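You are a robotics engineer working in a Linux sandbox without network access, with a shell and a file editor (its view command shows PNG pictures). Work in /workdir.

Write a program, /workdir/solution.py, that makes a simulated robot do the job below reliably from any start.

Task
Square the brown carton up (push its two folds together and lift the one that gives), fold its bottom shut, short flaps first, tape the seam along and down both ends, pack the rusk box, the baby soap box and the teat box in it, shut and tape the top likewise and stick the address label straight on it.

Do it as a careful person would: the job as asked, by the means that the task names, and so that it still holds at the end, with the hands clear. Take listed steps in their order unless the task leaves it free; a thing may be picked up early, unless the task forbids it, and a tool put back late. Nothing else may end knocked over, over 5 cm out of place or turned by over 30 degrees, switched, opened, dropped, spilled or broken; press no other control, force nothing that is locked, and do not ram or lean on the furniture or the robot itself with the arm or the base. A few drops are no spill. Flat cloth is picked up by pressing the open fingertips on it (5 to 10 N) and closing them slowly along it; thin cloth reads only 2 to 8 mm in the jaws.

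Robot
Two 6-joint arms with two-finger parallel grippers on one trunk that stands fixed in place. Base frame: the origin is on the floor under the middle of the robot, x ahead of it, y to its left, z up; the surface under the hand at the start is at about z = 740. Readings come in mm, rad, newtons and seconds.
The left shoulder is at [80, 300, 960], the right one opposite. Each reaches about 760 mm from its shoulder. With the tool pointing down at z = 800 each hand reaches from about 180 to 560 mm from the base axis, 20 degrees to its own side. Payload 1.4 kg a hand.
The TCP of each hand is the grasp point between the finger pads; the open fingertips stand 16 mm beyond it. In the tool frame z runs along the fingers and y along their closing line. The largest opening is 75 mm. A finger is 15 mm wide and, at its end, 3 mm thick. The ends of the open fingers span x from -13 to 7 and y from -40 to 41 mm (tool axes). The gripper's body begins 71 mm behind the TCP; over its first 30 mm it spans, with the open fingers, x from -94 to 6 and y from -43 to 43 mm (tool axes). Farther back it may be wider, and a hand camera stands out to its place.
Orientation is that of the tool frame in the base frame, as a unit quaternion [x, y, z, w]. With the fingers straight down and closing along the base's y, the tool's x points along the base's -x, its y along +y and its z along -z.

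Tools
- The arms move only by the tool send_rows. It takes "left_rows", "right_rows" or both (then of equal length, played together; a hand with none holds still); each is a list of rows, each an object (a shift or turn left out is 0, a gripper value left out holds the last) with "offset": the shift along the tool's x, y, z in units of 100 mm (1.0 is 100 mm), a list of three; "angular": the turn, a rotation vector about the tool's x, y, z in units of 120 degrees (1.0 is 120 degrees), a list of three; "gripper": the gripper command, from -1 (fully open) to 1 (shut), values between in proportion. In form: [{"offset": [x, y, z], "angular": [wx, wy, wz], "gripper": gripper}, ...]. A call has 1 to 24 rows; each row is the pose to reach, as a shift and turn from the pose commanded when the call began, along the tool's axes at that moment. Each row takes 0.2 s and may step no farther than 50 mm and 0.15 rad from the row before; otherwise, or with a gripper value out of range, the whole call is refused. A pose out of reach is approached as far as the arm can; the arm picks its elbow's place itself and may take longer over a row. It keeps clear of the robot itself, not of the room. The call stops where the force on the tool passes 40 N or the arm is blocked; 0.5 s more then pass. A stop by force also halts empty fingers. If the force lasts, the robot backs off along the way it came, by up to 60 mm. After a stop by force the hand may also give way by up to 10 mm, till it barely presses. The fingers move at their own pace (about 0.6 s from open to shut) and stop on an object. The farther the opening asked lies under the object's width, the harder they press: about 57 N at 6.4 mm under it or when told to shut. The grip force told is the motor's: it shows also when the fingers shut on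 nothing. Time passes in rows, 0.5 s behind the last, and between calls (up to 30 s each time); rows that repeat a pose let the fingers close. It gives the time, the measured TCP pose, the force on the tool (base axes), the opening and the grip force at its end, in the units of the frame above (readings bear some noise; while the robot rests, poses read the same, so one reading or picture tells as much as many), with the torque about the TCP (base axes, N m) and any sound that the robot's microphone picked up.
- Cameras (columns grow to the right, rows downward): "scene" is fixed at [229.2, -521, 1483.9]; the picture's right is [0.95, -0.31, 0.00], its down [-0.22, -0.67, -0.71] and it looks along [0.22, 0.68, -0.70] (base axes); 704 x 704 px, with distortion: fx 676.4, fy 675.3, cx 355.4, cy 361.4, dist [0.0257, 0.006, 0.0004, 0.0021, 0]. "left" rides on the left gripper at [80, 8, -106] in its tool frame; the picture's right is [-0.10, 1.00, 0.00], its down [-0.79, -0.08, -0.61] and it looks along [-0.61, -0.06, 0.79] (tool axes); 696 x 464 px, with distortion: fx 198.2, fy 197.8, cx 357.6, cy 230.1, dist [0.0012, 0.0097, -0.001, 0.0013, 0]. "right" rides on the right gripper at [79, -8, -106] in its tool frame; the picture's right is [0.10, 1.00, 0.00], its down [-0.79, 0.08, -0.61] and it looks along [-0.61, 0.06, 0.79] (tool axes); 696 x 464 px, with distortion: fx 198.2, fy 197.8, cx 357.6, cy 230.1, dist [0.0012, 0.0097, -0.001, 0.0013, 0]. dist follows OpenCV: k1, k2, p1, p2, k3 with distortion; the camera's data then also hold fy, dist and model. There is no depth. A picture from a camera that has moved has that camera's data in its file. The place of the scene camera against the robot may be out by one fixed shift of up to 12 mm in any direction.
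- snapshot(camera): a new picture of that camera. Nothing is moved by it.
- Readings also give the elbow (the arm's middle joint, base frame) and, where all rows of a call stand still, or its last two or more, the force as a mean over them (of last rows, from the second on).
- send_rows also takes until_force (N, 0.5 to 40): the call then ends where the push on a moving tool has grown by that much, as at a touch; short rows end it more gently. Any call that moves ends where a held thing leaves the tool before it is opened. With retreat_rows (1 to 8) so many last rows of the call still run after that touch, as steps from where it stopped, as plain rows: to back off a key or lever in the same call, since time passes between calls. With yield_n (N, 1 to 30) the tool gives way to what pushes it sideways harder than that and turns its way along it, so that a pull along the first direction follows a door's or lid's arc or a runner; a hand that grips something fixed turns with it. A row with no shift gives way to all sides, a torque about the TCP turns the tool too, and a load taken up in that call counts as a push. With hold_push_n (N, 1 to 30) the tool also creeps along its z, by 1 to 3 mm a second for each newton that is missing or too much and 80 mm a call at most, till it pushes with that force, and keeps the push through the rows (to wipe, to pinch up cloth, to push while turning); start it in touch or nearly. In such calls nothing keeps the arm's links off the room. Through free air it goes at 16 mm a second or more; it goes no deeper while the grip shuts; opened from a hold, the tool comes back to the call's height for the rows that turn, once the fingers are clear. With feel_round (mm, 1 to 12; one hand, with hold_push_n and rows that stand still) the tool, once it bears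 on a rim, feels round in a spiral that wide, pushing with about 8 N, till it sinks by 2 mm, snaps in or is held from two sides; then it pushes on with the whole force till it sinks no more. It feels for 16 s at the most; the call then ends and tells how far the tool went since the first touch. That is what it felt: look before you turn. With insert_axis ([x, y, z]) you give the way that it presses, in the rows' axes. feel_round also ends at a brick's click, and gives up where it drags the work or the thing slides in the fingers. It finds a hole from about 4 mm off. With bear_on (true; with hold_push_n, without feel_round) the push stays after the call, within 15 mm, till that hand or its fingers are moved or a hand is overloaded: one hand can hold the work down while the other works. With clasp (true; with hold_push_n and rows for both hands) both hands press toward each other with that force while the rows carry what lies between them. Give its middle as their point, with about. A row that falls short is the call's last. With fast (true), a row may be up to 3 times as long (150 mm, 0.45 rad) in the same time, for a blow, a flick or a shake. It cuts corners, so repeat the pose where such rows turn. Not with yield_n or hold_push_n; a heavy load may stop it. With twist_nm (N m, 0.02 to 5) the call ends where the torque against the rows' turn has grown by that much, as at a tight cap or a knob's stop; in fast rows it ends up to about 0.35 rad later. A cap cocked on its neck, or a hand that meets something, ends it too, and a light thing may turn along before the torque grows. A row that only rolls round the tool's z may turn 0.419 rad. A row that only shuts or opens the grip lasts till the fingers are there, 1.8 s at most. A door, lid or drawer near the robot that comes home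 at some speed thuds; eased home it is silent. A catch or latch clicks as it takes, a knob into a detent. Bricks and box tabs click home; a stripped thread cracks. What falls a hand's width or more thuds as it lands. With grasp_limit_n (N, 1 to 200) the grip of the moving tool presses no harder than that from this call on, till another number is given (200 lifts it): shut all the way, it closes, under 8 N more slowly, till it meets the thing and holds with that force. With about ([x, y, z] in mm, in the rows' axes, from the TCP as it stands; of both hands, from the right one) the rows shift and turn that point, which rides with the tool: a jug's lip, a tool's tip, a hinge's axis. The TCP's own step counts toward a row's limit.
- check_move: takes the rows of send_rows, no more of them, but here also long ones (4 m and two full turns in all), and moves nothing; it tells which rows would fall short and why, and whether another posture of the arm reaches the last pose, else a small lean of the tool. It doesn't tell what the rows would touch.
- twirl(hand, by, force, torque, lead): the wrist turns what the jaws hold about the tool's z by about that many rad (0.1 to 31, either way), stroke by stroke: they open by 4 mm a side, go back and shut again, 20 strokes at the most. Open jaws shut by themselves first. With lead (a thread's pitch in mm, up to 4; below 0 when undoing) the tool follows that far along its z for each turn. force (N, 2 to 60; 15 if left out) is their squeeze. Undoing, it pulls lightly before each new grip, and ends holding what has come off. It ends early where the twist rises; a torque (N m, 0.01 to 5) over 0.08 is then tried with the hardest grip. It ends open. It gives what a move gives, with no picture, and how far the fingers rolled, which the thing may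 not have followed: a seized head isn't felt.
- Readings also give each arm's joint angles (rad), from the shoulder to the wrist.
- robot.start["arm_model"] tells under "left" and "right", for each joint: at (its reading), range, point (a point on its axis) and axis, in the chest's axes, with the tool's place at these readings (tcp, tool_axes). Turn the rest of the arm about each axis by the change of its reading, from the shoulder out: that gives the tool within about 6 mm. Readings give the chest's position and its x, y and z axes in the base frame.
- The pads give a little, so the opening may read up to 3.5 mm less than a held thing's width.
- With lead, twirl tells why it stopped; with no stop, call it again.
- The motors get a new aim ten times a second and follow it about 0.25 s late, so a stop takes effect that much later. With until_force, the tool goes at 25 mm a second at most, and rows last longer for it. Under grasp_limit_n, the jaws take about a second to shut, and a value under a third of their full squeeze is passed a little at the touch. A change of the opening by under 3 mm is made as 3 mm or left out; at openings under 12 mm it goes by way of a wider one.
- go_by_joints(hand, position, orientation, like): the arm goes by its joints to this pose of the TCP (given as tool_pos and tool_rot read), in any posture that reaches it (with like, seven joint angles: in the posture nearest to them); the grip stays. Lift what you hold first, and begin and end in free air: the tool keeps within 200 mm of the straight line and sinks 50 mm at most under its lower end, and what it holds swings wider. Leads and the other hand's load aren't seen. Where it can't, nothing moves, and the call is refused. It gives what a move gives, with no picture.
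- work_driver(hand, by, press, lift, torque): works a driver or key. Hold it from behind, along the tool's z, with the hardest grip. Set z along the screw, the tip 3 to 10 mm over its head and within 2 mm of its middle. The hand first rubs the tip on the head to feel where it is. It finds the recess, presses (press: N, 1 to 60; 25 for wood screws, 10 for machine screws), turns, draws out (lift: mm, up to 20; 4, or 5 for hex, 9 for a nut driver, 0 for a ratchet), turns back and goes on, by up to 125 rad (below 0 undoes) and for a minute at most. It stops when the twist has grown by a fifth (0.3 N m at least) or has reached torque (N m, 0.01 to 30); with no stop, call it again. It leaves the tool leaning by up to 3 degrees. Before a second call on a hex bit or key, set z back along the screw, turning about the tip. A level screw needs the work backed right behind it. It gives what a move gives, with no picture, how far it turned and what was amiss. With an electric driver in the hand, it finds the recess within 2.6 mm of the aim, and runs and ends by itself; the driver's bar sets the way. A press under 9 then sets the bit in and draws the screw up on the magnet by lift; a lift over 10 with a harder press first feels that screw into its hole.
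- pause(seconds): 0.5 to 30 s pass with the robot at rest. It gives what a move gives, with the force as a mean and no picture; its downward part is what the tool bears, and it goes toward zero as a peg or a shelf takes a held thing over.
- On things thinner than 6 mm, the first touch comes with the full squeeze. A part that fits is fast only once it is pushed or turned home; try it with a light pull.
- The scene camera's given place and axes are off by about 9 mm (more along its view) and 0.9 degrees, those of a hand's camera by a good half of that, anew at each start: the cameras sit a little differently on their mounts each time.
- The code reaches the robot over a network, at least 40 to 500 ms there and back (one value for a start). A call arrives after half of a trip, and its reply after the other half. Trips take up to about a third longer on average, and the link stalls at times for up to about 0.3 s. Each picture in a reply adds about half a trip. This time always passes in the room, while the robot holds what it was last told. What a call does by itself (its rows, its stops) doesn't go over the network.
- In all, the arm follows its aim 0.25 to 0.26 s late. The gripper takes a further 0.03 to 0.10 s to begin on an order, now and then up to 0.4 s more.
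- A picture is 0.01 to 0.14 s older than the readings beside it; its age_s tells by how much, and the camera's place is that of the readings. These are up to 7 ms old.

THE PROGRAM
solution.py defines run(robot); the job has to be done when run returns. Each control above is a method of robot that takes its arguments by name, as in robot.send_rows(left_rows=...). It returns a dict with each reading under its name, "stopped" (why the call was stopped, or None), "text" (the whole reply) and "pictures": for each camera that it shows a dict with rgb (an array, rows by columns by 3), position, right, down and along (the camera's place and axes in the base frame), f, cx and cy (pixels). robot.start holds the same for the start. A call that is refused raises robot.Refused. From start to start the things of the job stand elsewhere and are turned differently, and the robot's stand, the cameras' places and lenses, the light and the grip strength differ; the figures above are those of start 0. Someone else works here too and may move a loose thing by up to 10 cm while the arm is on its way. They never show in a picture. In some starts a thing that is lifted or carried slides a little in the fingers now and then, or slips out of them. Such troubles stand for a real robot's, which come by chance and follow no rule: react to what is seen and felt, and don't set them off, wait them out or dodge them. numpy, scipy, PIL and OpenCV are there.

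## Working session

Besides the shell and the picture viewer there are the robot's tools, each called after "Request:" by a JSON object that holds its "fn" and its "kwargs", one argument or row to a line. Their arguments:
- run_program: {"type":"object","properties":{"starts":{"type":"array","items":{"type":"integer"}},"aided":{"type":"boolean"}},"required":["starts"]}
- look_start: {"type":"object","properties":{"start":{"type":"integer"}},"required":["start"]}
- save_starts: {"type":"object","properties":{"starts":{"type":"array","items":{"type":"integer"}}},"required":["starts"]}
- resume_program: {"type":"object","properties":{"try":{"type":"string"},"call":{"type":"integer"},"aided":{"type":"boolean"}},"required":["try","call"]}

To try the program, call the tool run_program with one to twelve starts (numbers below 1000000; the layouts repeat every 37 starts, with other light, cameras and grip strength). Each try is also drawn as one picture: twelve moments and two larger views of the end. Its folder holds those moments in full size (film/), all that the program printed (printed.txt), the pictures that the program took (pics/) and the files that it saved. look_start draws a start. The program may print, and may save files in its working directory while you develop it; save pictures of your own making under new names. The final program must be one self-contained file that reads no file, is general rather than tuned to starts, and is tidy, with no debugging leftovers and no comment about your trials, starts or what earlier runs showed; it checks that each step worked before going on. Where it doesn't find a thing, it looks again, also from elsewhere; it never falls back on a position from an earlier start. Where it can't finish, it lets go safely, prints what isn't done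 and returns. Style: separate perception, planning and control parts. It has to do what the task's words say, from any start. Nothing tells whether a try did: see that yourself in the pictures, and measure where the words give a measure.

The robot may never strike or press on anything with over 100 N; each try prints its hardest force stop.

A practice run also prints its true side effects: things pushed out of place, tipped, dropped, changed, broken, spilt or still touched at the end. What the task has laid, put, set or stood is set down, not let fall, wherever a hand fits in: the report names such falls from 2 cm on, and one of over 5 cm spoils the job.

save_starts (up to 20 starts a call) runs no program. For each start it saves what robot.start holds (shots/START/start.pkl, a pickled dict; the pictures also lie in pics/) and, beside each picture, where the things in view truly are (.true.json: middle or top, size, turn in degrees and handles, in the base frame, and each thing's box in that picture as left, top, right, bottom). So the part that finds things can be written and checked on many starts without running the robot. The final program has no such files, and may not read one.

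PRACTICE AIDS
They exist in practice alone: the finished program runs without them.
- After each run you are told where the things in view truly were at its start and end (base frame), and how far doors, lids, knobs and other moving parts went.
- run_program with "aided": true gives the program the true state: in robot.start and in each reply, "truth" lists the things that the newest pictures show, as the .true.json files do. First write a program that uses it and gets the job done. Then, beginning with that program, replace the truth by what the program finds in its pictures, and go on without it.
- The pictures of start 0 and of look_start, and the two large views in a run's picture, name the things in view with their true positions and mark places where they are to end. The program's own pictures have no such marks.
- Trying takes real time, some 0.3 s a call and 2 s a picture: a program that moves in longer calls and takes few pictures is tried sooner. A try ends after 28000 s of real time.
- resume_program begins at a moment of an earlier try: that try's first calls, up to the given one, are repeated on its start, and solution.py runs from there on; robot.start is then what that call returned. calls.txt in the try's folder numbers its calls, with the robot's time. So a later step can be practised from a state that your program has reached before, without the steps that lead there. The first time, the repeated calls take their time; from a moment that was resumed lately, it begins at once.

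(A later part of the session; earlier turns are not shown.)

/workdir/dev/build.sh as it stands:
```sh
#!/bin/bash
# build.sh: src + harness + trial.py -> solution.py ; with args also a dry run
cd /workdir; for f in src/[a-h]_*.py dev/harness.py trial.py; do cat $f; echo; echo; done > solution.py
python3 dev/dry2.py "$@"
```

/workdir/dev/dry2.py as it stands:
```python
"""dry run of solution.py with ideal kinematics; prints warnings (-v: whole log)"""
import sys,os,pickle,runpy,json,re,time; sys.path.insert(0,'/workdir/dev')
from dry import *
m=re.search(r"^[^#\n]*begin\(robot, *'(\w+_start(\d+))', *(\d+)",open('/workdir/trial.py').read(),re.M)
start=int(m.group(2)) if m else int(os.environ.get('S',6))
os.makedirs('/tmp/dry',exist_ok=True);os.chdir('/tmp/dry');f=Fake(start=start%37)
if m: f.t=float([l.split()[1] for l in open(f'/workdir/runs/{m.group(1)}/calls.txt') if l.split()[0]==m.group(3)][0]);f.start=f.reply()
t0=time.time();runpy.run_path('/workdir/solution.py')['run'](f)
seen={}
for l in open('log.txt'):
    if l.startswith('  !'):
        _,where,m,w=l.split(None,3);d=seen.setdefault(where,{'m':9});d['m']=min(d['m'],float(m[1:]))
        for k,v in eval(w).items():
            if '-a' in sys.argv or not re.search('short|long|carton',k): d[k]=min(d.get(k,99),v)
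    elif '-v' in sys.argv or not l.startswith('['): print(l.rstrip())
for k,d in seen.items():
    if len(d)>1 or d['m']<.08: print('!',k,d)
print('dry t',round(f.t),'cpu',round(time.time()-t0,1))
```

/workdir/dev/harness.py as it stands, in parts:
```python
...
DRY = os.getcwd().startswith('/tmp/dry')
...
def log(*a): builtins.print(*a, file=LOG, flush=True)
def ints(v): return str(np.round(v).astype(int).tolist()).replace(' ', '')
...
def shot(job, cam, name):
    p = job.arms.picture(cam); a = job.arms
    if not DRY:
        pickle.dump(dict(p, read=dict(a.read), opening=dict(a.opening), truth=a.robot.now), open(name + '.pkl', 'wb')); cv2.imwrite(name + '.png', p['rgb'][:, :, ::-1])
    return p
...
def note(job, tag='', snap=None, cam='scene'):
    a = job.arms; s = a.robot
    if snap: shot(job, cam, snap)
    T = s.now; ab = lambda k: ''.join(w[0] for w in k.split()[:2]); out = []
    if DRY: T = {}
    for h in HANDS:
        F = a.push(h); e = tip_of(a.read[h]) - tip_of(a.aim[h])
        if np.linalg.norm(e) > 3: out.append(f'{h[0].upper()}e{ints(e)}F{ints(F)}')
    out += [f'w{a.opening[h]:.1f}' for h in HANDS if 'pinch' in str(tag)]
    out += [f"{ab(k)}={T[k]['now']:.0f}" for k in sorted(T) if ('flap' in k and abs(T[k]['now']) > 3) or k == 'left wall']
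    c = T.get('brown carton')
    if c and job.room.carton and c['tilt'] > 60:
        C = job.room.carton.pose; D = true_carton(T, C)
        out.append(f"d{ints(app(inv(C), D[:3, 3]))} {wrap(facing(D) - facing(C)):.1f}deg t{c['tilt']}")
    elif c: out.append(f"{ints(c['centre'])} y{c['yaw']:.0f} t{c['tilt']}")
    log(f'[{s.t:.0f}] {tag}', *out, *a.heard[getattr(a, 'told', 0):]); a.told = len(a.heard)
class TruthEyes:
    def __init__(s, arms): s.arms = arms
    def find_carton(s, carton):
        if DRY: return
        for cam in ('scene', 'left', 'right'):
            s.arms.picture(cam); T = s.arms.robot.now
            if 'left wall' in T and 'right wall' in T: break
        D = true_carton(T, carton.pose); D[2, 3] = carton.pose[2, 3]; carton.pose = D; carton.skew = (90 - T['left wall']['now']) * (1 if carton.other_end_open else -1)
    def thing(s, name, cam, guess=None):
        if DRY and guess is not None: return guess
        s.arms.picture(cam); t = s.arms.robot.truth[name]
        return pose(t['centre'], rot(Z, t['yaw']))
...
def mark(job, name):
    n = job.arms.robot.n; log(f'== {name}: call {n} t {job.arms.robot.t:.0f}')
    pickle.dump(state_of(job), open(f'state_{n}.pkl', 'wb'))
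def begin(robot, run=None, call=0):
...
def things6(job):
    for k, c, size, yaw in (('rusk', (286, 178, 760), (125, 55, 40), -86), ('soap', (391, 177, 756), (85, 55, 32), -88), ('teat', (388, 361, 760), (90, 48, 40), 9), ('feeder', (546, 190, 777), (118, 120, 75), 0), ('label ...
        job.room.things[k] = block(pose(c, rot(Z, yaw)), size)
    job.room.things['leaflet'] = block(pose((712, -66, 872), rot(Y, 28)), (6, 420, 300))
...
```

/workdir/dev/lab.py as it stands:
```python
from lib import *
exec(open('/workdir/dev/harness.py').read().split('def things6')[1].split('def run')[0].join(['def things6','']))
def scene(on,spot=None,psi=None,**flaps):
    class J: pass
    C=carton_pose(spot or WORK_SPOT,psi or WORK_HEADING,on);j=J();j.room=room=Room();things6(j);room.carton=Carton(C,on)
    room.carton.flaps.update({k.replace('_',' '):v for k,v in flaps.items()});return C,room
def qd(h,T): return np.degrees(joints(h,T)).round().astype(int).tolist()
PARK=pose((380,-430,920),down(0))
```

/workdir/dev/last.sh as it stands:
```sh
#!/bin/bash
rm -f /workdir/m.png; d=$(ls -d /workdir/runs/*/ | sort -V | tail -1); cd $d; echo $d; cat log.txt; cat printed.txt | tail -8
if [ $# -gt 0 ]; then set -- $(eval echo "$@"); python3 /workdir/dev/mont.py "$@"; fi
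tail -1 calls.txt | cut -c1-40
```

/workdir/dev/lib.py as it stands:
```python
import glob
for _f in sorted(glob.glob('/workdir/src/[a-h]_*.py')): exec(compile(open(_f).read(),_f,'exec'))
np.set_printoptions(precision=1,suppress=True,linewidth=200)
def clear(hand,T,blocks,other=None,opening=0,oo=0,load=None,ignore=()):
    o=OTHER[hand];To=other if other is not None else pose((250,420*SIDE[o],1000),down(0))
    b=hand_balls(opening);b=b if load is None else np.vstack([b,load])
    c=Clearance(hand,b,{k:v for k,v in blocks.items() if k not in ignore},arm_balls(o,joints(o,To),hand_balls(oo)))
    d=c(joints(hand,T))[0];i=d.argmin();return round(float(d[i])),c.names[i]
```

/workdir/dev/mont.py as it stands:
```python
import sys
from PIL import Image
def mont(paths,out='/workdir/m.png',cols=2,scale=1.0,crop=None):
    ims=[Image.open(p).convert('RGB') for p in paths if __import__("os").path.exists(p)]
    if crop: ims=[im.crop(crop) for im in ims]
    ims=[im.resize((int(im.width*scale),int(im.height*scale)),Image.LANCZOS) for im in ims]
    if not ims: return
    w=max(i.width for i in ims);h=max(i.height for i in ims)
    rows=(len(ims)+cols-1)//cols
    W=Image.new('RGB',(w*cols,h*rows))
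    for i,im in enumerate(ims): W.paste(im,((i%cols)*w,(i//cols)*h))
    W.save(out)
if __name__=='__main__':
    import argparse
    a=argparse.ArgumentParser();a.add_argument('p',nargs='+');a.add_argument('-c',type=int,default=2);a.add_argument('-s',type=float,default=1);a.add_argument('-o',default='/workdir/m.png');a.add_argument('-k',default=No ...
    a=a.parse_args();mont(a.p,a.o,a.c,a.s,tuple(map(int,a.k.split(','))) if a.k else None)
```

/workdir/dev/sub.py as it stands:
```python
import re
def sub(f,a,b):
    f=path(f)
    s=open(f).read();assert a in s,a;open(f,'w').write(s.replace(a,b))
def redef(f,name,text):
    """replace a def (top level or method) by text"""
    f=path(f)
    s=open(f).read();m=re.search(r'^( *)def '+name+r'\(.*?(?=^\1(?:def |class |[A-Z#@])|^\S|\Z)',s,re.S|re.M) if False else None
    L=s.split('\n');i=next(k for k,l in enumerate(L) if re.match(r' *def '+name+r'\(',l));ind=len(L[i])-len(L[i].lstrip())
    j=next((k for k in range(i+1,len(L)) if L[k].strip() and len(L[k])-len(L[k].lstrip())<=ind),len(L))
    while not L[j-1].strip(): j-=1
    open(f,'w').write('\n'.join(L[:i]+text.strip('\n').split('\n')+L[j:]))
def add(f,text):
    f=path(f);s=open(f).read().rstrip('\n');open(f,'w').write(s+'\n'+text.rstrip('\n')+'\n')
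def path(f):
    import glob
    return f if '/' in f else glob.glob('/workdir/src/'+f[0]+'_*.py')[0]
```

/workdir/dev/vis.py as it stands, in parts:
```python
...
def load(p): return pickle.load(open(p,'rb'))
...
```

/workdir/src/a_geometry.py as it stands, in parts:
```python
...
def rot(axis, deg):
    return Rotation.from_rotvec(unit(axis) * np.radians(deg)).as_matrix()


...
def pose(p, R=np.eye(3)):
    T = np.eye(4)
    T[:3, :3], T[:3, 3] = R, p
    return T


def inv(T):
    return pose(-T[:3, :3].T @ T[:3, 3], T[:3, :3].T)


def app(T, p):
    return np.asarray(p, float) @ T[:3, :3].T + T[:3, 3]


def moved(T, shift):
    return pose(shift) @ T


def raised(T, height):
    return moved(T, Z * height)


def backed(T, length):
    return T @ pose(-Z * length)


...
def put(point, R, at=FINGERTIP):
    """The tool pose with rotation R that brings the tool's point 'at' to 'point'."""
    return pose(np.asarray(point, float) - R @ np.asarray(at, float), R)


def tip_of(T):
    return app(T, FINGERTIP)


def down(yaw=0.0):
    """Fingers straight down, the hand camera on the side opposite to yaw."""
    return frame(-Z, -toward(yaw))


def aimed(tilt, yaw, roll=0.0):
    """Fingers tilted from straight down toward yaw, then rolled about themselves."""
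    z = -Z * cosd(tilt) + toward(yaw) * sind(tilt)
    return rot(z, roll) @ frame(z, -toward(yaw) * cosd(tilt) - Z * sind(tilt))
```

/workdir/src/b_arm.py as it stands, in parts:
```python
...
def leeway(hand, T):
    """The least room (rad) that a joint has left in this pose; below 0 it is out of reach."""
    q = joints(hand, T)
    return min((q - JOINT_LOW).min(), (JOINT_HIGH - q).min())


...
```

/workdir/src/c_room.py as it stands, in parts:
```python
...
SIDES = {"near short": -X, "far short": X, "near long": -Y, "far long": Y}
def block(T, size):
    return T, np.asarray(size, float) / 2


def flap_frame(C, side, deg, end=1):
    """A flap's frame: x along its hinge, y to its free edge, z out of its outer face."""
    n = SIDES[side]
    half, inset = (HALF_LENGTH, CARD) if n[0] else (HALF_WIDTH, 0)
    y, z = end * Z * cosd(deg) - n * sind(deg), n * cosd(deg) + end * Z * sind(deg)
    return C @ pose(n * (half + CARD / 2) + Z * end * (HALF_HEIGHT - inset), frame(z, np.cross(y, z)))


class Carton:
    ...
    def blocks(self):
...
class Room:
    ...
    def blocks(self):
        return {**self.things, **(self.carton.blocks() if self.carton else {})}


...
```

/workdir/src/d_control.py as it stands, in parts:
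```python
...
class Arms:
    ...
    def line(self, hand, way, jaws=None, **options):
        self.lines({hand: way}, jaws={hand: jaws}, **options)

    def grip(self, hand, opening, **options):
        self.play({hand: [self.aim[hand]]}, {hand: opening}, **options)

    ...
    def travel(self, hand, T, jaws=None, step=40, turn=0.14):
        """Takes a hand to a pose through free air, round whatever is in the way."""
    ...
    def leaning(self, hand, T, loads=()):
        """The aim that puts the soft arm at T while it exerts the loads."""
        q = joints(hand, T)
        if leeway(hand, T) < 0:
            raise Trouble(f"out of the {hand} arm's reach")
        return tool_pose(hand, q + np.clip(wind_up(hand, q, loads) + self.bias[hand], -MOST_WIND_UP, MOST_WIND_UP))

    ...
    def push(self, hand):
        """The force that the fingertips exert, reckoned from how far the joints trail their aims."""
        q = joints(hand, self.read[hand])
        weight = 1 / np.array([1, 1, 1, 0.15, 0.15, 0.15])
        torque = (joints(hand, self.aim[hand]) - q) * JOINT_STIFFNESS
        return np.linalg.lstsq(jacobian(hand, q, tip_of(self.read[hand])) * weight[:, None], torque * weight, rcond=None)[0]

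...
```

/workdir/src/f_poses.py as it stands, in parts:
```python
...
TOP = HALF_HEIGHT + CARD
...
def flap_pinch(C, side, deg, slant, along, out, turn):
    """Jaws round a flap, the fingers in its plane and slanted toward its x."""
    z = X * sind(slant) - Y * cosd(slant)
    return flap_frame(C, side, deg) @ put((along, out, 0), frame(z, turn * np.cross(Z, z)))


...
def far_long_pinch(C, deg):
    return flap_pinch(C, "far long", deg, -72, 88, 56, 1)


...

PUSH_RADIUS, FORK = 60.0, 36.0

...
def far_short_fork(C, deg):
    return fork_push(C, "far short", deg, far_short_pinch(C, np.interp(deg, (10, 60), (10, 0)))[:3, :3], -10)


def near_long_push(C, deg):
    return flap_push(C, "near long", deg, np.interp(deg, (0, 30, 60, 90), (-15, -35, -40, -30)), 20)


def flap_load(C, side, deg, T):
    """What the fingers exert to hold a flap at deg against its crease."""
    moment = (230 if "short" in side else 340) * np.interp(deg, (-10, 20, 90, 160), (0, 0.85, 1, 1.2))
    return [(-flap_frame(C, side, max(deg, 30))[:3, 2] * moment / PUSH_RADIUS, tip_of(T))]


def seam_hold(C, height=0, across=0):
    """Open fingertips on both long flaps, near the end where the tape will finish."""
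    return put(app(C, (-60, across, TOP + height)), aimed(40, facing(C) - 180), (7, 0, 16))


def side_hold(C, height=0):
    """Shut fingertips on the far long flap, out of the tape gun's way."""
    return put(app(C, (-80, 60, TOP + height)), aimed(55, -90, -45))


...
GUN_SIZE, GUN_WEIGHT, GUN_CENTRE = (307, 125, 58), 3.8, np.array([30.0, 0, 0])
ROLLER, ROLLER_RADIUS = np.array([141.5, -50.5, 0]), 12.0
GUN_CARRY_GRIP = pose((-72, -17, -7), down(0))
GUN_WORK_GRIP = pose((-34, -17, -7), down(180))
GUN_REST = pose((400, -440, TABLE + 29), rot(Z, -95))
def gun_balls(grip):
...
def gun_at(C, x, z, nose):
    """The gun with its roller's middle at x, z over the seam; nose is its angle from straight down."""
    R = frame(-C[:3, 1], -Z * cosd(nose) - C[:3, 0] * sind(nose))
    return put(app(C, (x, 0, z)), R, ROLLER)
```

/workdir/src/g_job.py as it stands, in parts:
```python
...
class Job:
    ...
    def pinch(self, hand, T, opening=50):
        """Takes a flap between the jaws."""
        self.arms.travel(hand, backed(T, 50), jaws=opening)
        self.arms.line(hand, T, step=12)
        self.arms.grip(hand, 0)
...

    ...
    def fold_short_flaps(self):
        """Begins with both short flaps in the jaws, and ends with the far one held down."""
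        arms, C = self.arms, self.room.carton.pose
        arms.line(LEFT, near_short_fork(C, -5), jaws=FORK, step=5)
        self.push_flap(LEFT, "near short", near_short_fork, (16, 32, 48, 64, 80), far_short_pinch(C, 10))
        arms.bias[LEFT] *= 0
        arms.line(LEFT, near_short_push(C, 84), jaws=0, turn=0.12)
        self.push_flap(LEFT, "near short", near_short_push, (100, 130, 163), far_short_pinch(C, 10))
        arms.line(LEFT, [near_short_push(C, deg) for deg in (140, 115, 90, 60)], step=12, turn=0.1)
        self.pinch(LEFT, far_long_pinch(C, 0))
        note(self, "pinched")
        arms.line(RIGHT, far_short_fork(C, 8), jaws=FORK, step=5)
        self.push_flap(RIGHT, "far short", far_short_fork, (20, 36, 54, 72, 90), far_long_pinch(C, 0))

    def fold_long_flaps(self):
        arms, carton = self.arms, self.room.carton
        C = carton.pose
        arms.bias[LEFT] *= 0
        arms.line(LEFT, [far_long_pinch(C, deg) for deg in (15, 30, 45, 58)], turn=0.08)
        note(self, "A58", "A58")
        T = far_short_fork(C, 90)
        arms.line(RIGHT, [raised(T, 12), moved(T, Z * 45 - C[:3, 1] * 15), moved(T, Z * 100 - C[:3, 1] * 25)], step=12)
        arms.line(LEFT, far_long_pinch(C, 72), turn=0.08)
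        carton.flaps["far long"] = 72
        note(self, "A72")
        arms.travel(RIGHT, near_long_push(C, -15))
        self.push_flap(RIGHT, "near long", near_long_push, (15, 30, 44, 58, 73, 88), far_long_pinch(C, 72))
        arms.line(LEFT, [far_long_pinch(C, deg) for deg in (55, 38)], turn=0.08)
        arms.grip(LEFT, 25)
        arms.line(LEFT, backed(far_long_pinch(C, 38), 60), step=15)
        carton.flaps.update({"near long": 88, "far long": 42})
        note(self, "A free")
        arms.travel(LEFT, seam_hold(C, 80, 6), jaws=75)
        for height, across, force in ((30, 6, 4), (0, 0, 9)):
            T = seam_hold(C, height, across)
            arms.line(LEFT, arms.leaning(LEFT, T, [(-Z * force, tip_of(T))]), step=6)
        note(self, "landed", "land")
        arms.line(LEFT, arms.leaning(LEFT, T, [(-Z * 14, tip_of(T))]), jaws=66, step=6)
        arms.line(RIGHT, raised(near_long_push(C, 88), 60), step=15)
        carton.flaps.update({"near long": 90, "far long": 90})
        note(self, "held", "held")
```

```bash
cd /workdir; python3 - <<'E'
import sys; sys.path.insert(0,'/workdir/dev')
from sub import *
redef('f','far_long_pinch','''
def long_pinch(C, side, deg):
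    """The left jaws on a long flap's near end, the fingers nearly along its hinge."""
    way = SIDES[side][1]
    return flap_pinch(C, side, deg, -64 * way, 91 * way, 56, way)
''')
s=open(path('f')).read();i=s.index('def near_long_push');j=s.index('def flap_load');open(path('f'),'w').write(s[:i]+s[j:])
sub('g','far_long_pinch(C, ','long_pinch(C, "far long", ')
redef('g','fold_long_flaps','''
    def roll_long_flap(self, side, angles):
        """Turns the pinched flap about its hinge, which the hand has to keep down."""
        arms, C = self.arms, self.room.carton.pose
        hinge = app(flap_frame(C, side, 0), (0, 0, 0))
        way = [long_pinch(C, side, deg) for deg in angles]
        arms.line(LEFT, way, turn=0.08)
        self.room.carton.flaps[side] = angles[-1]
        note(self, f"{side} {angles[-1]}")

    def leave_long_flap(self, side):
        T = long_pinch(self.room.carton.pose, side, SPRUNG)
        self.roll_long_flap(side, (58, SPRUNG))
        self.arms.grip(LEFT, 22)
        self.arms.line(LEFT, backed(T, 55), step=15)
        note(self, "left it", side.replace(" ", "_"))

    def fold_long_flaps(self):
        """Begins with the far long flap in the left jaws, and ends with both held down by the left fingertips."""
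        arms, carton = self.arms, self.room.carton
        C = carton.pose
        arms.bias[LEFT] *= 0
        self.roll_long_flap("far long", (15, 30, 45, 58))
        T = far_short_fork(C, 90)
        arms.line(RIGHT, [raised(T, 12), moved(T, Z * 45 - C[:3, 1] * 15), moved(T, Z * 100 - C[:3, 1] * 25)], step=12)
        arms.travel(RIGHT, raised(GUN_REST @ GUN_WORK_GRIP, 150), jaws=50)
        self.roll_long_flap("far long", (67, 76))
        self.leave_long_flap("far long")
        self.pinch(LEFT, long_pinch(C, "near long", 0))
        self.roll_long_flap("near long", (15, 30))
        self.roll_long_flap("near long", (45, 60, 76))
        self.leave_long_flap("near long")
        arms.travel(LEFT, seam_hold(C, 80), jaws=75)
        self.eyes.find_carton(carton)
        for height, force in ((70, 0), (30, 6), (0, 12)):
            T = seam_hold(carton.pose, height)
            arms.line(LEFT, arms.leaning(LEFT, T, [(-Z * force, tip_of(T))]), step=8)
            note(self, f"landing {height}")
        arms.line(LEFT, arms.leaning(LEFT, T, [(-Z * 14, tip_of(T))]), jaws=66, step=6)
        carton.flaps.update({"near long": 90, "far long": 90})
        note(self, "held", "held")

    def move_gun(self, start, goal):
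        """Carries the tape gun by the end of its handle."""
        arms = self.arms
        start, end = start @ GUN_CARRY_GRIP, goal @ GUN_CARRY_GRIP
        arms.travel(RIGHT, raised(start, 70), jaws=50)
        arms.line(RIGHT, start, step=12)
        arms.grip(RIGHT, 0)
        arms.line(RIGHT, [raised(start, 30), raised(end, 30)], step=15, turn=0.1)
        arms.line(RIGHT, end, step=5)
        arms.grip(RIGHT, 50)
        arms.line(RIGHT, raised(end, 80))
        self.room.things["gun"] = block(goal, GUN_SIZE)

    def take_gun(self):
        arms = self.arms
        arms.travel(RIGHT, raised(GUN_REST @ GUN_WORK_GRIP, 90), jaws=50)
        T = self.eyes.thing("blue tape gun", RIGHT, GUN_REST) @ GUN_WORK_GRIP
        arms.line(RIGHT, [raised(T, 40), T], step=12)
        arms.grip(RIGHT, 0)
        del self.room.things["gun"]
        arms.load[RIGHT] = gun_balls(GUN_WORK_GRIP)
        arms.line(RIGHT, raised(T, 120), step=15)

    def lay_gun_down(self):
        arms, T = self.arms, GUN_REST @ GUN_WORK_GRIP
        arms.travel(RIGHT, raised(T, 80))
        arms.line(RIGHT, [raised(T, 20), T], step=8)
        arms.grip(RIGHT, 50)
        arms.load[RIGHT] = np.zeros((0, 4))
        arms.line(RIGHT, raised(T, 80))
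        self.room.things["gun"] = block(GUN_REST, GUN_SIZE)

    def roll_tape(self, way, **pace):
        """Takes the roller through points (x, z, nose, force along x, force along z) over the seam."""
        C, aims = self.room.carton.pose, []
        for x, z, nose, *force in way:
            G = moved(gun_at(C, x, z, nose), self.gun_offset)
            loads = [(Z * GUN_WEIGHT, app(G, GUN_CENTRE)), (C[:3, 0] * force[0] + Z * force[1], app(G, ROLLER))]
            aims.append(self.arms.leaning(RIGHT, G @ GUN_WORK_GRIP, loads))
        self.arms.line(RIGHT, aims, **pace)
        gun_note(self, way[-1])

    def tape_seam(self):
        arms, C = self.arms, self.room.carton.pose
        self.gun_offset = Z * 11
        arms.travel(RIGHT, raised(gun_at(C, 155, 8, 20), 15) @ GUN_WORK_GRIP)
        self.roll_tape([(140, 8, 20, 0, 0)], step=6)
        self.roll_tape([(125.5, 8, 20, -5, 0)], step=4)
        self.roll_tape([(125.5, 52, 20, -5, 2), (122, 63, 15, -3, -3), (113, 66, 10, -2, -6), (95, 66, 5, -2, -6)], step=5)
        self.roll_tape([(40, 66, 10, -2, -7)], step=8)
        arms.line(LEFT, [seam_hold(C, 15), seam_hold(C, 50)], step=10)
        arms.travel(LEFT, side_hold(C, 30), jaws=0)
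        T = side_hold(C)
        arms.line(LEFT, arms.leaning(LEFT, T, [(-Z * 10, tip_of(T))]), step=8)
        note(self, "side", "side")
        self.roll_tape([(-40, 66, -20, -2, -7), (-105, 66, -55, -2, -7)], step=8)
        self.roll_tape([(-116, 65, -58, 0, -5), (-124, 58, -60, 3, -3), (-125.5, 45, -60, 5, -2)], step=4)
        self.roll_tape([(-125.5, 5, -60, 5, -2)], step=4)
        for nose in (-45, -30, -15):
            self.roll_tape([(-130, 0, nose, 0, -2)], step=4, turn=0.06)
        self.roll_tape([(-165, 10, -15, 0, 0)], step=8)
        arms.line(LEFT, side_hold(C, 40), step=10)
''')
sub('g','''        hinge = app(flap_frame(C, side, 0), (0, 0, 0))
''','')
sub('f','PUSH_RADIUS, FORK = 60.0, 36.0','PUSH_RADIUS, FORK, SPRUNG = 60.0, 36.0, 42.0')
sub('f','''def seam_hold(C, height=0, across=0):''','def seam_hold(C, height=0):');sub('f','(-60, across, TOP + height)','(-60, 0, TOP + height)')
sub('/workdir/dev/harness.py','class TruthEyes:','''def gun_note(job, w):
    a = job.arms; C = job.room.carton.pose; G = a.read[RIGHT] @ inv(GUN_WORK_GRIP); t = a.robot.now.get('blue tape gun')
    note(job, f'{w[:3]} roller{ints(app(inv(C) @ G, ROLLER))}' + (f" true-read{ints(C[:3, :3].T @ (t['centre'] - G[:3, 3]))}" if t and not DRY else ''))
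class TruthEyes:''')
sub('/workdir/dev/harness.py',"out.append(f\"d{","out.append(f\"d{")
E
cat > trial.py <<'E'
def trial(robot):
    job = begin(robot, '053_start6', 118); arms = job.arms
    job.fold_long_flaps(); mark(job, 'long')
    job.move_gun(pose((414, -451, 769), rot(Z, -6)), GUN_REST); job.take_gun(); mark(job, 'gun')
    job.tape_seam(); shot(job, 'left', 'l'); mark(job, 'taped')
    job.lay_gun_down(); shot(job, 'scene', 'end'); mark(job, 'laid')
E
sed -i 's/        arms.travel(RIGHT, raised(GUN_REST @ GUN_WORK_GRIP, 150), jaws=50)/        arms.travel(RIGHT, raised(GUN_REST @ GUN_WORK_GRIP, 150), jaws=50)/' src/g_job.py; dev/build.sh
```

```text
== long: call 141 t 246
== gun: call 152 t 273
== taped: call 171 t 328
== laid: call 177 t 342
! move_gun:666 {'m': 0.75, 'r:table': 7, 'r:gun': -29}
! move_gun:667 {'m': 0.94, 'r:table': 7, 'r:gun': -26}
! move_gun:668 {'m': 0.73, 'r:gun': -27}
! move_gun:669 {'m': 0.73, 'r:table': 7, 'r:gun': -11}
! move_gun:670 {'m': 0.73, 'r:table': 7, 'r:gun': -11}
! move_gun:671 {'m': 0.71, 'r:gun': -2}
! take_gun:678 {'m': 0.39, 'r:table': 7, 'r:gun': -27}
! take_gun:679 {'m': 0.39, 'r:table': 7, 'r:gun': -26}
! lay_gun_down:687 {'m': 0.39, 'r:table': 2}
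! lay_gun_down:688 {'m': 0.39, 'r:table': 2}
dry t 342 cpu 1.1
```

Request:
{"fn": "resume_program", "kwargs": {
  "try": "053_start6",
  "call": 118,
  "aided": true
}}

```text
start 6: the program ran to its end; ended at 308 s after 44 calls; force stops 1, the hardest at 44 N; side effects: carton front bottom is still touched; tape gun is still touched; carton back bottom is still touched; picture: runs/054_start6/film.png
truly, at the start (base frame, mm): brown carton middle [386.0, -45.0, 742.0], turned -90.0 degrees; rusk box middle [286.0, 178.0, 760.0], turned -86.0 degrees; brown carton inside top [341.0, -45.0, 818.0], turned -90.0 degrees; baby soap box middle [391.0, 177.0, 756.0], turned -88.0 degrees; teat box middle [388.0, 361.0, 760.0], turned -171.0 degrees; address label middle [520.0, 190.0, 815.0], turned -90.0 degrees; brown carton left bottom flap middle [301.0, -10.0, 748.0], turned to 0.0 degrees (shut 90.0, open 0.0); brown carton front bottom flap middle [297.0, -45.0, 742.0], turned to 0.0 degrees (shut 90.0, open 0.0); brown carton left wall middle [386.0, -10.0, 748.0], turned to 2.0 degrees (shut 90.0, open 0.0); brown carton back bottom flap middle [297.0, -195.0, 751.0], turned to 0.0 degrees (shut 90.0, open 0.0); brown carton back wall middle [386.0, -195.0, 751.0], turned to 178.0 degrees (shut 90.0, open 0.0); brown carton left top flap middle [471.0, -10.0, 748.0], turned to 0.0 degrees (shut 90.0, open 0.0); brown carton right bottom flap middle [301.0, -230.0, 744.0], turned to -0.0 degrees (shut 90.0, open 0.0); brown carton front top flap middle [475.0, -45.0, 742.0], turned to 0.0 degrees (shut 90.0, open 0.0); brown carton right wall middle [386.0, -230.0, 744.0], turned to 2.0 degrees (shut 90.0, open 0.0); label feeder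 middle [546.0, 190.0, 777.0], turned -90.0 degrees
truly, at the end (base frame, mm): brown carton middle [390.0, -19.0, 866.0], turned -66.0 degrees; rusk box middle [286.0, 178.0, 760.0], turned -86.0 degrees; baby soap box middle [391.0, 177.0, 756.0], turned -88.0 degrees; teat box middle [388.0, 361.0, 760.0], turned -171.0 degrees; brown carton front bottom flap middle [413.0, -9.0, 946.0], turned to 40.8 degrees (shut 90.0, open 0.0); blue tape gun middle [531.0, -118.0, 1039.0], turned 154.0 degrees; brown carton left bottom flap middle [431.0, 77.0, 914.0], turned to 88.3 degrees (shut 90.0, open 0.0); brown carton back bottom flap middle [514.0, 31.0, 950.0], turned to 30.8 degrees (shut 90.0, open 0.0); brown carton left wall middle [416.0, 112.0, 866.0], turned to 88.3 degrees (shut 90.0, open 0.0); brown carton right bottom flap middle [492.0, -58.0, 908.0], turned to 98.1 degrees (shut 90.0, open 0.0); brown carton back wall middle [532.0, 38.0, 866.0], turned to 91.7 degrees (shut 90.0, open 0.0); brown carton right wall middle [506.0, -93.0, 867.0], turned to 88.3 degrees (shut 90.0, open 0.0); brown carton left top flap middle [417.0, 111.0, 782.0], turned to 1.0 degrees (shut 90.0, open 0.0); brown carton front top flap middle [389.0, -20.0, 778.0], turned to -0.9 degrees (shut 90.0, open 0.0); brown carton back top flap middle [532.0, 38.0, 778.0], turned to 1.1 degrees (shut 90.0, open 0.0); brown carton right top flap middle [506.0, -93.0, 782.0], turned to -0.0 degrees (shut 90.0, open 0.0)
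truly, parts that move: brown carton left bottom flap turns from 90 (shut) to 0 (open) degrees: 0 at the start, -9.3 to 160.4 on the way, 88.3 at the end; brown carton front bottom flap turns from 90 (shut) to 0 (open) degrees: 0 at the start, -1.8 to 72.3 on the way, 40.8 at the end; brown carton left wall turns from 90 (shut) to 0 (open) degrees: 2 at the start, 2 to 90.2 on the way, 88.3 at the end; brown carton back bottom flap turns from 90 (shut) to 0 (open) degrees: 0 at the start, -14.6 to 73.7 on the way, 30.8 at the end; brown carton back wall turns from 90 (shut) to 0 (open) degrees: 178 at the start, 89.8 to 178 on the way, 91.7 at the end; brown carton left top flap turns from 90 (shut) to 0 (open) degrees: 0 at the start, 0 to 1.1 on the way, 1 at the end; brown carton right bottom flap turns from 90 (shut) to 0 (open) degrees: -0 at the start, -0 to 101.2 on the way, 98.1 at the end; brown carton front top flap turns from 90 (shut) to 0 (open) degrees: 0 at the start, -5.5 to 1.3 on the way, -0.9 at the end
```

```bash
cd /workdir; dev/last.sh far_long.png near_long.png held.png side.png end.png -c 3 -s 1 -k 280,130,620,480
```

```text
/workdir/runs/054_start6/
[206] far long 58 Le[0,-10,6]F[-3,4,0] Re[5,3,2]F[-1,0,0] bb=57 lb=88 lw=87 rb=101 d[9,-5,4] 4.0deg t90
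[216] far long 76 Le[1,-4,4]F[-2,2,-1] Re[3,4,2]F[0,-2,-5] bb=74 lb=88 lw=87 rb=89 d[5,7,0] 7.0deg t88
[218] far long 42.0 Le[3,-2,6]F[-6,2,0] Re[3,4,2]F[0,-2,-5] bb=44 lb=88 lw=88 rb=88 d[4,11,4] 7.0deg t90
[221] left it Re[3,4,2]F[0,-2,-5] bb=36 lb=88 lw=88 rb=88 d[1,10,0] 7.0deg t90
[231] near long 30 Le[4,0,4]F[-1,-1,-1] Re[3,4,2]F[0,-2,-5] bb=28 fb=24 lb=88 lw=90 rb=84 d[12,15,0] 3.0deg t91
[234] near long 76 Le[4,-1,5]F[-2,4,-1] Re[3,4,2]F[0,-2,-5] bb=27 fb=72 lb=89 lw=88 rb=88 d[22,12,0] 2.0deg t90
[236] near long 42.0 Le[2,-1,3]F[0,0,-1] Re[3,4,2]F[0,-2,-5] bb=27 fb=40 lb=88 lw=88 rb=87 d[18,10,0] 1.0deg t90
[239] left it Re[3,4,2]F[0,-2,-5] bb=27 fb=35 lb=88 lw=88 rb=87 d[18,9,0] 1.0deg t90
[246] landing 70 Re[3,4,2]F[0,-2,-5] bb=27 fb=35 lb=88 lw=88 rb=87 d[0,0,0] 0.0deg t90
[248] landing 30 Le[4,-8,8]F[1,1,-4] Re[3,4,2]F[0,-2,-5] bb=27 fb=48 lb=88 lw=89 rb=86 d[-1,7,0] -1.0deg t90
[250] landing 0 Le[10,-26,21]F[3,3,-10] Re[3,4,2]F[0,-2,-5] bb=27 fb=36 lb=90 lw=89 rb=85 d[-1,24,0] -3.0deg t90
[251] held Le[12,-29,23]F[2,3,-11] Re[3,4,2]F[0,-2,-5] bb=27 bt=4 fb=35 ft=-6 lb=91 lw=90 rb=85 d[-1,27,0] -3.0deg t90
== long: call 142 t 251
== gun: call 154 t 283
[289] (140, 8, 20) roller[139,1,17] true-read[1,5,-12] Le[13,-30,23]F[2,3,-11] Re[-1,1,-16]F[-3,-3,5] bb=27 bt=4 fb=34 ft=-6 lb=91 lw=90 rb=85 d[-1,27,0] -3.0deg t90
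[292] (125.5, 8, 20) roller[125,0,18] true-read[5,4,-12] Le[13,-29,23]F[2,3,-11] Re[14,-12,-5]F[-6,2,2] bb=27 bt=4 fb=33 ft=-6 lb=91 lw=90 rb=85 d[-1,28,0] -3.0deg t90
[298] (95, 66, 5) roller[74,-10,67] true-read[1,4,-11] Le[13,-30,23]F[2,3,-11] Re[-1,1,-6]F[-1,-2,2] bb=27 bt=4 fb=33 ft=-6 lb=91 lw=90 rb=92 d[-1,28,0] -3.0deg t90
[300] (40, 66, 10) roller[61,-1,68] true-read[6,2,-11] Le[13,-29,23]F[2,3,-11] Re[16,-12,6]F[-9,-1,0] bb=27 bt=4 fb=37 ft=-6 lb=91 lw=90 rb=92 d[-1,28,0] -3.0deg t90
Traceback (most recent call last):
  File "solution.py", line 830, in run
  File "solution.py", line 838, in trial
  File "solution.py", line 714, in tape_seam
  File "solution.py", line 404, in line
  File "solution.py", line 401, in lines
  File "solution.py", line 390, in play
<run_path>.Trouble: stopped in row 7 (left hand): the force on the tool passed its limit at 44 N (the readings are from after the stop); the commanded pose is now the measured one

162 308.1 s send_rows
```

View /workdir/m.png

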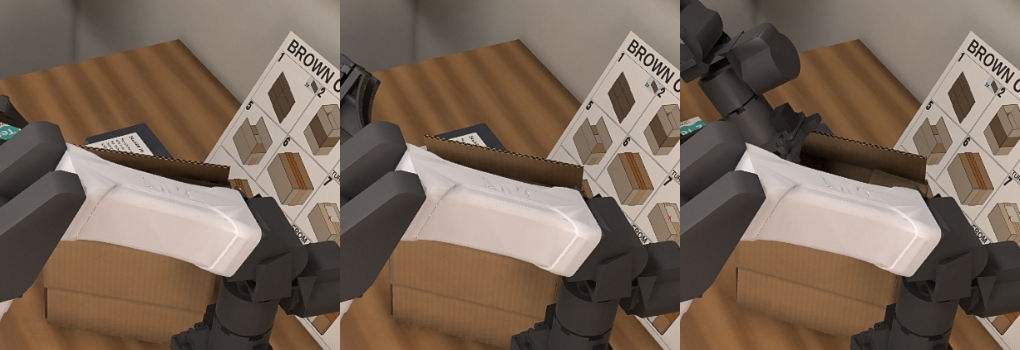

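```bash
cd /workdir; cat > /tmp/s.py <<'E'
import sys; sys.path.insert(0,'/workdir/dev')
from lab import *
res=[]
for x in (50,75):
 for tilt in (10,18,26,34):
  for az in (-60,-30,0,30,60,90):
   for roll in (-90,-45,0,45,90,135,180,-135):
    m=[];c=[]
    for on,spot in ((True,(435,-45)),(False,(465,-72))):
      C,room=scene(on,spot,138,near_short=90,far_short=90,far_long=90)
      for dA in (70,90):
        T=put(app(flap_frame(C,'far long',dA),(-x,50,2)),aimed(tilt,138-180+az,roll));m.append(min(leeway(RIGHT,T),leeway(RIGHT,raised(T,30))))
      if min(m)<.15: break
      for d in (0,25,50,76):
        room.carton.flaps['near long']=d;c.append(clear(RIGHT,T,{k:v for k,v in room.blocks().items() if k in('near long','leaflet')},long_pinch(C,'near long',d)))
      c.append(clear(RIGHT,T,{'a':room.things['leaflet']},seam_hold(C),0,75))
    else: res.append((min(c),round(float(min(m)),2),x,tilt,az,roll))
for r in sorted(res,reverse=True)[:12]: print(r)
C,room=scene(True);print(app(inv(C),app(flap_frame(C,'far long',90),(-50,50,0))))
E
python3 /tmp/s.py
```

```text
((7, 'near long'), 0.72, 50, 34, 90, 0)
((7, 'near long'), 0.69, 75, 34, 90, 0)
((7, 'near long'), 0.45, 50, 26, 90, 0)
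((7, 'near long'), 0.4, 75, 26, 90, 0)
((7, 'near long'), 0.21, 75, 18, 90, -45)
((4, 'other arm'), 0.16, 50, 18, 60, -45)
((4, 'near long'), 0.49, 75, 26, 60, -45)
((3, 'other arm'), 0.52, 75, 26, 90, 90)
((2, 'near long'), 0.77, 75, 34, 90, 90)
((1, 'near long'), 0.22, 75, 18, 90, 90)
((0, 'other arm'), 0.77, 75, 34, 60, -45)
((0, 'near long'), 0.78, 75, 34, 90, -45)
[50.  26.8 50.5]
```

```bash
cd /workdir; cat > trial.py <<'E'
def trial(robot):
    job = begin(robot); arms = job.arms; things6(job); p = np.array([400, -150, 751.])
    T = put((380, 30, 749), aimed(15, -60)); arms.travel(LEFT, raised(T, 40), jaws=0); arms.line(LEFT, arms.leaning(LEFT, T, [(-Z * 20, tip_of(T))]), step=8)
    for name, R, w, at in (('vertical', down(0), 40, (0, 0, 16)), ('+x corner 40', rot(Y, -40) @ down(0), 40, (7, 0, 16)), ('+x corner 20', rot(Y, -20) @ down(0), 40, (7, 0, 16)), ('-x corner 20', rot(Y, -20) @ down(110), 0, (0, 0, 16)),
                           ('-x corner', rot(Y, 15) @ down(0), 40, (-8, 0, 16)), ('outer edge', rot(X, 30) @ down(0), 0, (0, 0, 16))):
        T = put(p, R, at)
        if leeway(RIGHT, T) < .05: log(name, 'no'); continue
        arms.travel(RIGHT, raised(T, 30), jaws=w); A = arms.leaning(RIGHT, T, [(-Z * 8, p)]); arms.line(RIGHT, A, step=6); note(job, name)
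        for d in (-20, -40, 0, 30): arms.line(RIGHT, moved(A, Y * d), step=5); log('   ', d, ints(tip_of(arms.read[RIGHT]) - p), arms.push(RIGHT))
        arms.line(RIGHT, raised(T, 40))
E
dev/build.sh
```

```text
    -20 [3,-21,-5] [0. 0. 0.]
    -40 [3,-41,-5] [0. 0. 0.]
    0 [3,-1,-5] [0. 0. 0.]
    30 [3,29,-5] [ 0. -0.  0.]
    -20 [-13,-27,-8] [-0. -0.  0.]
    -40 [-13,-47,-8] [-0. -0.  0.]
    0 [-13,-7,-8] [-0. -0.  0.]
    30 [-13,23,-8] [-0. -0.  0.]
    -20 [-3,-24,-3] [-0. -0.  0.]
    -40 [-3,-44,-3] [-0. -0.  0.]
    0 [-3,-4,-3] [-0. -0.  0.]
    30 [-3,26,-3] [-0. -0.  0.]
    -20 [-14,-21,-9] [-0.  0.  0.]
    -40 [-14,-41,-9] [-0.  0.  0.]
    0 [-14,-1,-9] [-0.  0.  0.]
    30 [-14,29,-9] [-0.  0.  0.]
    -20 [2,-19,-7] [-0.  0. -0.]
    -40 [2,-39,-7] [-0. -0. -0.]
    0 [2,1,-7] [-0.  0. -0.]
    30 [2,31,-7] [ 0. -0.  0.]
    -20 [1,-29,-9] [ 0. -0.  0.]
    -40 [1,-49,-9] [-0.  0. -0.]
    0 [1,-9,-9] [-0.  0. -0.]
    30 [1,21,-9] [-0. -0. -0.]
! trial:836 {'m': 0.39, 'l:other arm': -31, 'l:table': -3}
! trial:841 {'m': 0.28, 'r:other arm': -16, 'r:table': 0}
! trial:842 {'m': 0.45, 'r:table': 0, 'r:other arm': -2}
! trial:843 {'m': 0.74, 'r:other arm': 1}
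dry t 93 cpu 0.6
```

Request:
{"fn": "run_program", "kwargs": {
  "starts": [6],
  "aided": true
}}

```text
start 6: the program ran to its end; ended at 97 s after 44 calls; force stops 0; side effects: none; picture: runs/055_start6/film.png
truly, at the start (base frame, mm): brown carton middle [386.0, -45.0, 742.0], turned -90.0 degrees; rusk box middle [286.0, 178.0, 760.0], turned -86.0 degrees; brown carton inside top [341.0, -45.0, 818.0], turned -90.0 degrees; baby soap box middle [391.0, 177.0, 756.0], turned -88.0 degrees; teat box middle [388.0, 361.0, 760.0], turned -171.0 degrees; address label middle [520.0, 190.0, 815.0], turned -90.0 degrees; brown carton left bottom flap middle [301.0, -10.0, 748.0], turned to 0.0 degrees (shut 90.0, open 0.0); brown carton front bottom flap middle [297.0, -45.0, 742.0], turned to 0.0 degrees (shut 90.0, open 0.0); brown carton left wall middle [386.0, -10.0, 748.0], turned to 2.0 degrees (shut 90.0, open 0.0); brown carton back bottom flap middle [297.0, -195.0, 751.0], turned to 0.0 degrees (shut 90.0, open 0.0); brown carton back wall middle [386.0, -195.0, 751.0], turned to 178.0 degrees (shut 90.0, open 0.0); brown carton left top flap middle [471.0, -10.0, 748.0], turned to 0.0 degrees (shut 90.0, open 0.0); brown carton right bottom flap middle [301.0, -230.0, 744.0], turned to -0.0 degrees (shut 90.0, open 0.0); brown carton front top flap middle [475.0, -45.0, 742.0], turned to 0.0 degrees (shut 90.0, open 0.0); brown carton right wall middle [386.0, -230.0, 744.0], turned to 2.0 degrees (shut 90.0, open 0.0); label feeder middle [546.0, 190.0, 777.0], turned -90.0 degrees
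truly, at the end (base frame, mm): brown carton middle [399.0, 24.0, 742.0], turned -90.0 degrees; rusk box middle [283.0, 194.0, 760.0], turned -90.0 degrees; brown carton inside top [354.0, 24.0, 818.0], turned -90.0 degrees; baby soap box middle [391.0, 177.0, 756.0], turned -88.0 degrees; teat box middle [388.0, 361.0, 760.0], turned -171.0 degrees; address label middle [520.0, 190.0, 815.0], turned -90.0 degrees; brown carton right wall middle [398.0, -161.0, 744.0], turned to 2.0 degrees (shut 90.0, open 0.0); brown carton back wall middle [398.0, -126.0, 751.0], turned to 178.0 degrees (shut 90.0, open 0.0); brown carton left wall middle [399.0, 59.0, 748.0], turned to 2.0 degrees (shut 90.0, open 0.0); brown carton left bottom flap middle [314.0, 60.0, 748.0], turned to 0.0 degrees (shut 90.0, open 0.0); brown carton right top flap middle [483.0, -162.0, 744.0], turned to 0.0 degrees (shut 90.0, open 0.0); brown carton right bottom flap middle [313.0, -161.0, 744.0], turned to 0.0 degrees (shut 90.0, open 0.0); brown carton back top flap middle [487.0, -127.0, 751.0], turned to 0.0 degrees (shut 90.0, open 0.0); brown carton back bottom flap middle [309.0, -125.0, 751.0], turned to 0.0 degrees (shut 90.0, open 0.0); brown carton front bottom flap middle [310.0, 25.0, 742.0], turned to 0.2 degrees (shut 90.0, open 0.0); brown carton left top flap middle [484.0, 58.0, 748.0], turned to 0.0 degrees (shut 90.0, open 0.0)
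truly, parts that move: brown carton left bottom flap turns from 90 (shut) to 0 (open) degrees: 0 at the start, 0 to 0 on the way, 0 at the end; brown carton front bottom flap turns from 90 (shut) to 0 (open) degrees: 0 at the start, 0 to 0.2 on the way, 0.2 at the end; brown carton left wall turns from 90 (shut) to 0 (open) degrees: 2 at the start, 2 to 2 on the way, 2 at the end; brown carton back bottom flap turns from 90 (shut) to 0 (open) degrees: 0 at the start, 0 to 0 on the way, 0 at the end; brown carton back wall turns from 90 (shut) to 0 (open) degrees: 178 at the start, 178 to 178 on the way, 178 at the end; brown carton left top flap turns from 90 (shut) to 0 (open) degrees: 0 at the start, 0 to 0 on the way, 0 at the end; brown carton right bottom flap turns from 90 (shut) to 0 (open) degrees: -0 at the start, -0 to -0 on the way, 0 at the end; brown carton front top flap turns from 90 (shut) to 0 (open) degrees: 0 at the start, 0 to 0 on the way, 0 at the end
```

```bash
cd /workdir; dev/last.sh | cut -c1-150
```

```text
/workdir/runs/055_start6/
[10] vertical Le[-4,61,43]F[2,-12,-81] Re[-1,1,5]F[0,0,-9] lw=2 [386,-45,742] y-90 t0
    -20 [3,-6,0] [ 0.3 -4.2 -7.2]
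    -40 [3,-25,0] [ 0.3 -4.3 -7.6]
    0 [0,-14,1] [ -0.9   4.  -10.2]
    30 [-3,14,2] [ -0.6   4.3 -10.4]
[25] +x corner 40 Le[-4,61,43]F[2,-12,-81] Re[15,5,14]F[11,1,-25] lw=2 [392,-28,742] y-90 t0
    -20 [5,-7,7] [  5.2  -2.9 -14.3]
    -40 [10,-28,7] [-2.  -4.  -4.4]
    0 [7,-20,8] [  5.5   5.2 -20.1]
    30 [11,9,9] [ -1.6   6.3 -11.2]
[39] +x corner 20 Le[-4,61,43]F[2,-12,-81] Re[1,-1,6]F[3,1,-15] lw=2 [399,-17,746] y-89 t2
    -20 [0,-8,3] [  2.7  -3.8 -10.5]
    -40 [4,-24,4] [  1.9  -4.9 -10. ]
    0 [2,-17,5] [  1.9   4.1 -17. ]
    30 [2,-3,5] [  0.5   8.1 -16.2]
[56] -x corner 20 Le[-4,61,43]F[2,-12,-81] Re[5,-2,9]F[7,-2,-18] lw=2 [401,-9,746] y-89 t2
    -20 [-2,-10,0] [  6.2  -4.1 -17.4]
    -40 [6,-23,1] [  1.7  -4.9 -10.5]
    0 [0,-9,1] [-1.6  2.9 -7.2]
    30 [-5,12,1] [-1.2  4.7 -7.5]
[72] -x corner Le[-4,61,43]F[2,-12,-81] Re[-2,0,7]F[-2,0,-9] lw=2 [412,3,746] y-92 t2
    -20 [-1,-7,-1] [-0.7 -3.9 -6.4]
    -40 [-4,-27,-1] [ 0.4 -4.4 -5. ]
    0 [-6,-8,1] [-0.9  2.5 -7. ]
    30 [-7,19,1] [-0.7  3.4 -7. ]
[87] outer edge Le[-4,61,43]F[2,-12,-81] Re[-1,3,8]F[0,4,-11] lw=2 [401,17,746] y-90 t2
    -20 [2,-18,0] [-0.3 -1.9 -6.1]
    -40 [1,-37,-1] [-0.3 -2.9 -4.9]
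    0 [-2,-11,-1] [ -0.3   7.  -14.4]
    30 [-4,1,-2] [ -1.2  17.4 -24.9]
44 97.0 s send_rows
```

```bash
cd /workdir; cat > /tmp/s.py <<'E'
import sys; sys.path.insert(0,'/workdir/dev')
from lab import *
res=[]
for x in (40,65,90):
 for tilt in (14,20,26,32):
  for az in (0,30,60,75,90,105):
   for roll in (-90,-45,-20,0,20,45,90):
    m=[];c=[]
    for on,spot in ((True,(435,-45)),(False,(465,-72))):
      C,room=scene(on,spot,138,near_short=90,far_short=90,far_long=90)
      for dA in (70,90):
        T=put(app(flap_frame(C,'far long',dA),(-x,44,2)),aimed(tilt,138-180+az,roll));m.append(min(leeway(RIGHT,T),leeway(RIGHT,raised(T,30))))
      if min(m)<.15: break
      for d in (0,15,30,50,76):
        room.carton.flaps['near long']=d;c.append(clear(RIGHT,T,{k:v for k,v in room.blocks().items() if k in('near long','leaflet')},long_pinch(C,'near long',d)))
    else: res.append((min(c),round(float(min(m)),2),x,tilt,az,roll))
for r in sorted(res,reverse=True)[:10]: print(r)
for deg in (70,76,80,84):
  for along,out,sl in ((91,56,64),(94,62,64),(97,62,64),(97,66,60)):
    C,room=scene(True,near_short=90,far_short=90,far_long=90);T=flap_pinch(C,'near long',deg,sl,-along,out,-1);print(deg,along,out,clear(LEFT,T,room.blocks(),PARK,3,ignore=('near long',)),end=' ')
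  print()
E
python3 /tmp/s.py
```

```text
((12, 'near long'), 0.16, 40, 14, 60, -90)
((11, 'near long'), 0.25, 40, 20, 30, 45)
((11, 'near long'), 0.23, 65, 20, 30, 45)
((11, 'near long'), 0.2, 90, 20, 30, 45)
((10, 'near long'), 0.27, 65, 26, 30, -90)
((10, 'near long'), 0.26, 90, 26, 30, -90)
((10, 'near long'), 0.26, 40, 26, 30, -90)
((9, 'near long'), 0.25, 40, 14, 75, -90)
((9, 'near long'), 0.22, 65, 14, 75, -90)
((9, 'near long'), 0.18, 90, 14, 75, -90)
70 91 56 (14, 'carton') 70 94 62 (16, 'carton') 70 97 62 (16, 'carton') 70 97 66 (18, 'carton') 
76 91 56 (8, 'carton') 76 94 62 (10, 'carton') 76 97 62 (10, 'carton') 76 97 66 (11, 'carton') 
80 91 56 (4, 'far long') 80 94 62 (6, 'carton') 80 97 62 (6, 'carton') 80 97 66 (6, 'carton') 
84 91 56 (-1, 'far long') 84 94 62 (0, 'far long') 84 97 62 (1, 'carton') 84 97 66 (0, 'far long') 
```

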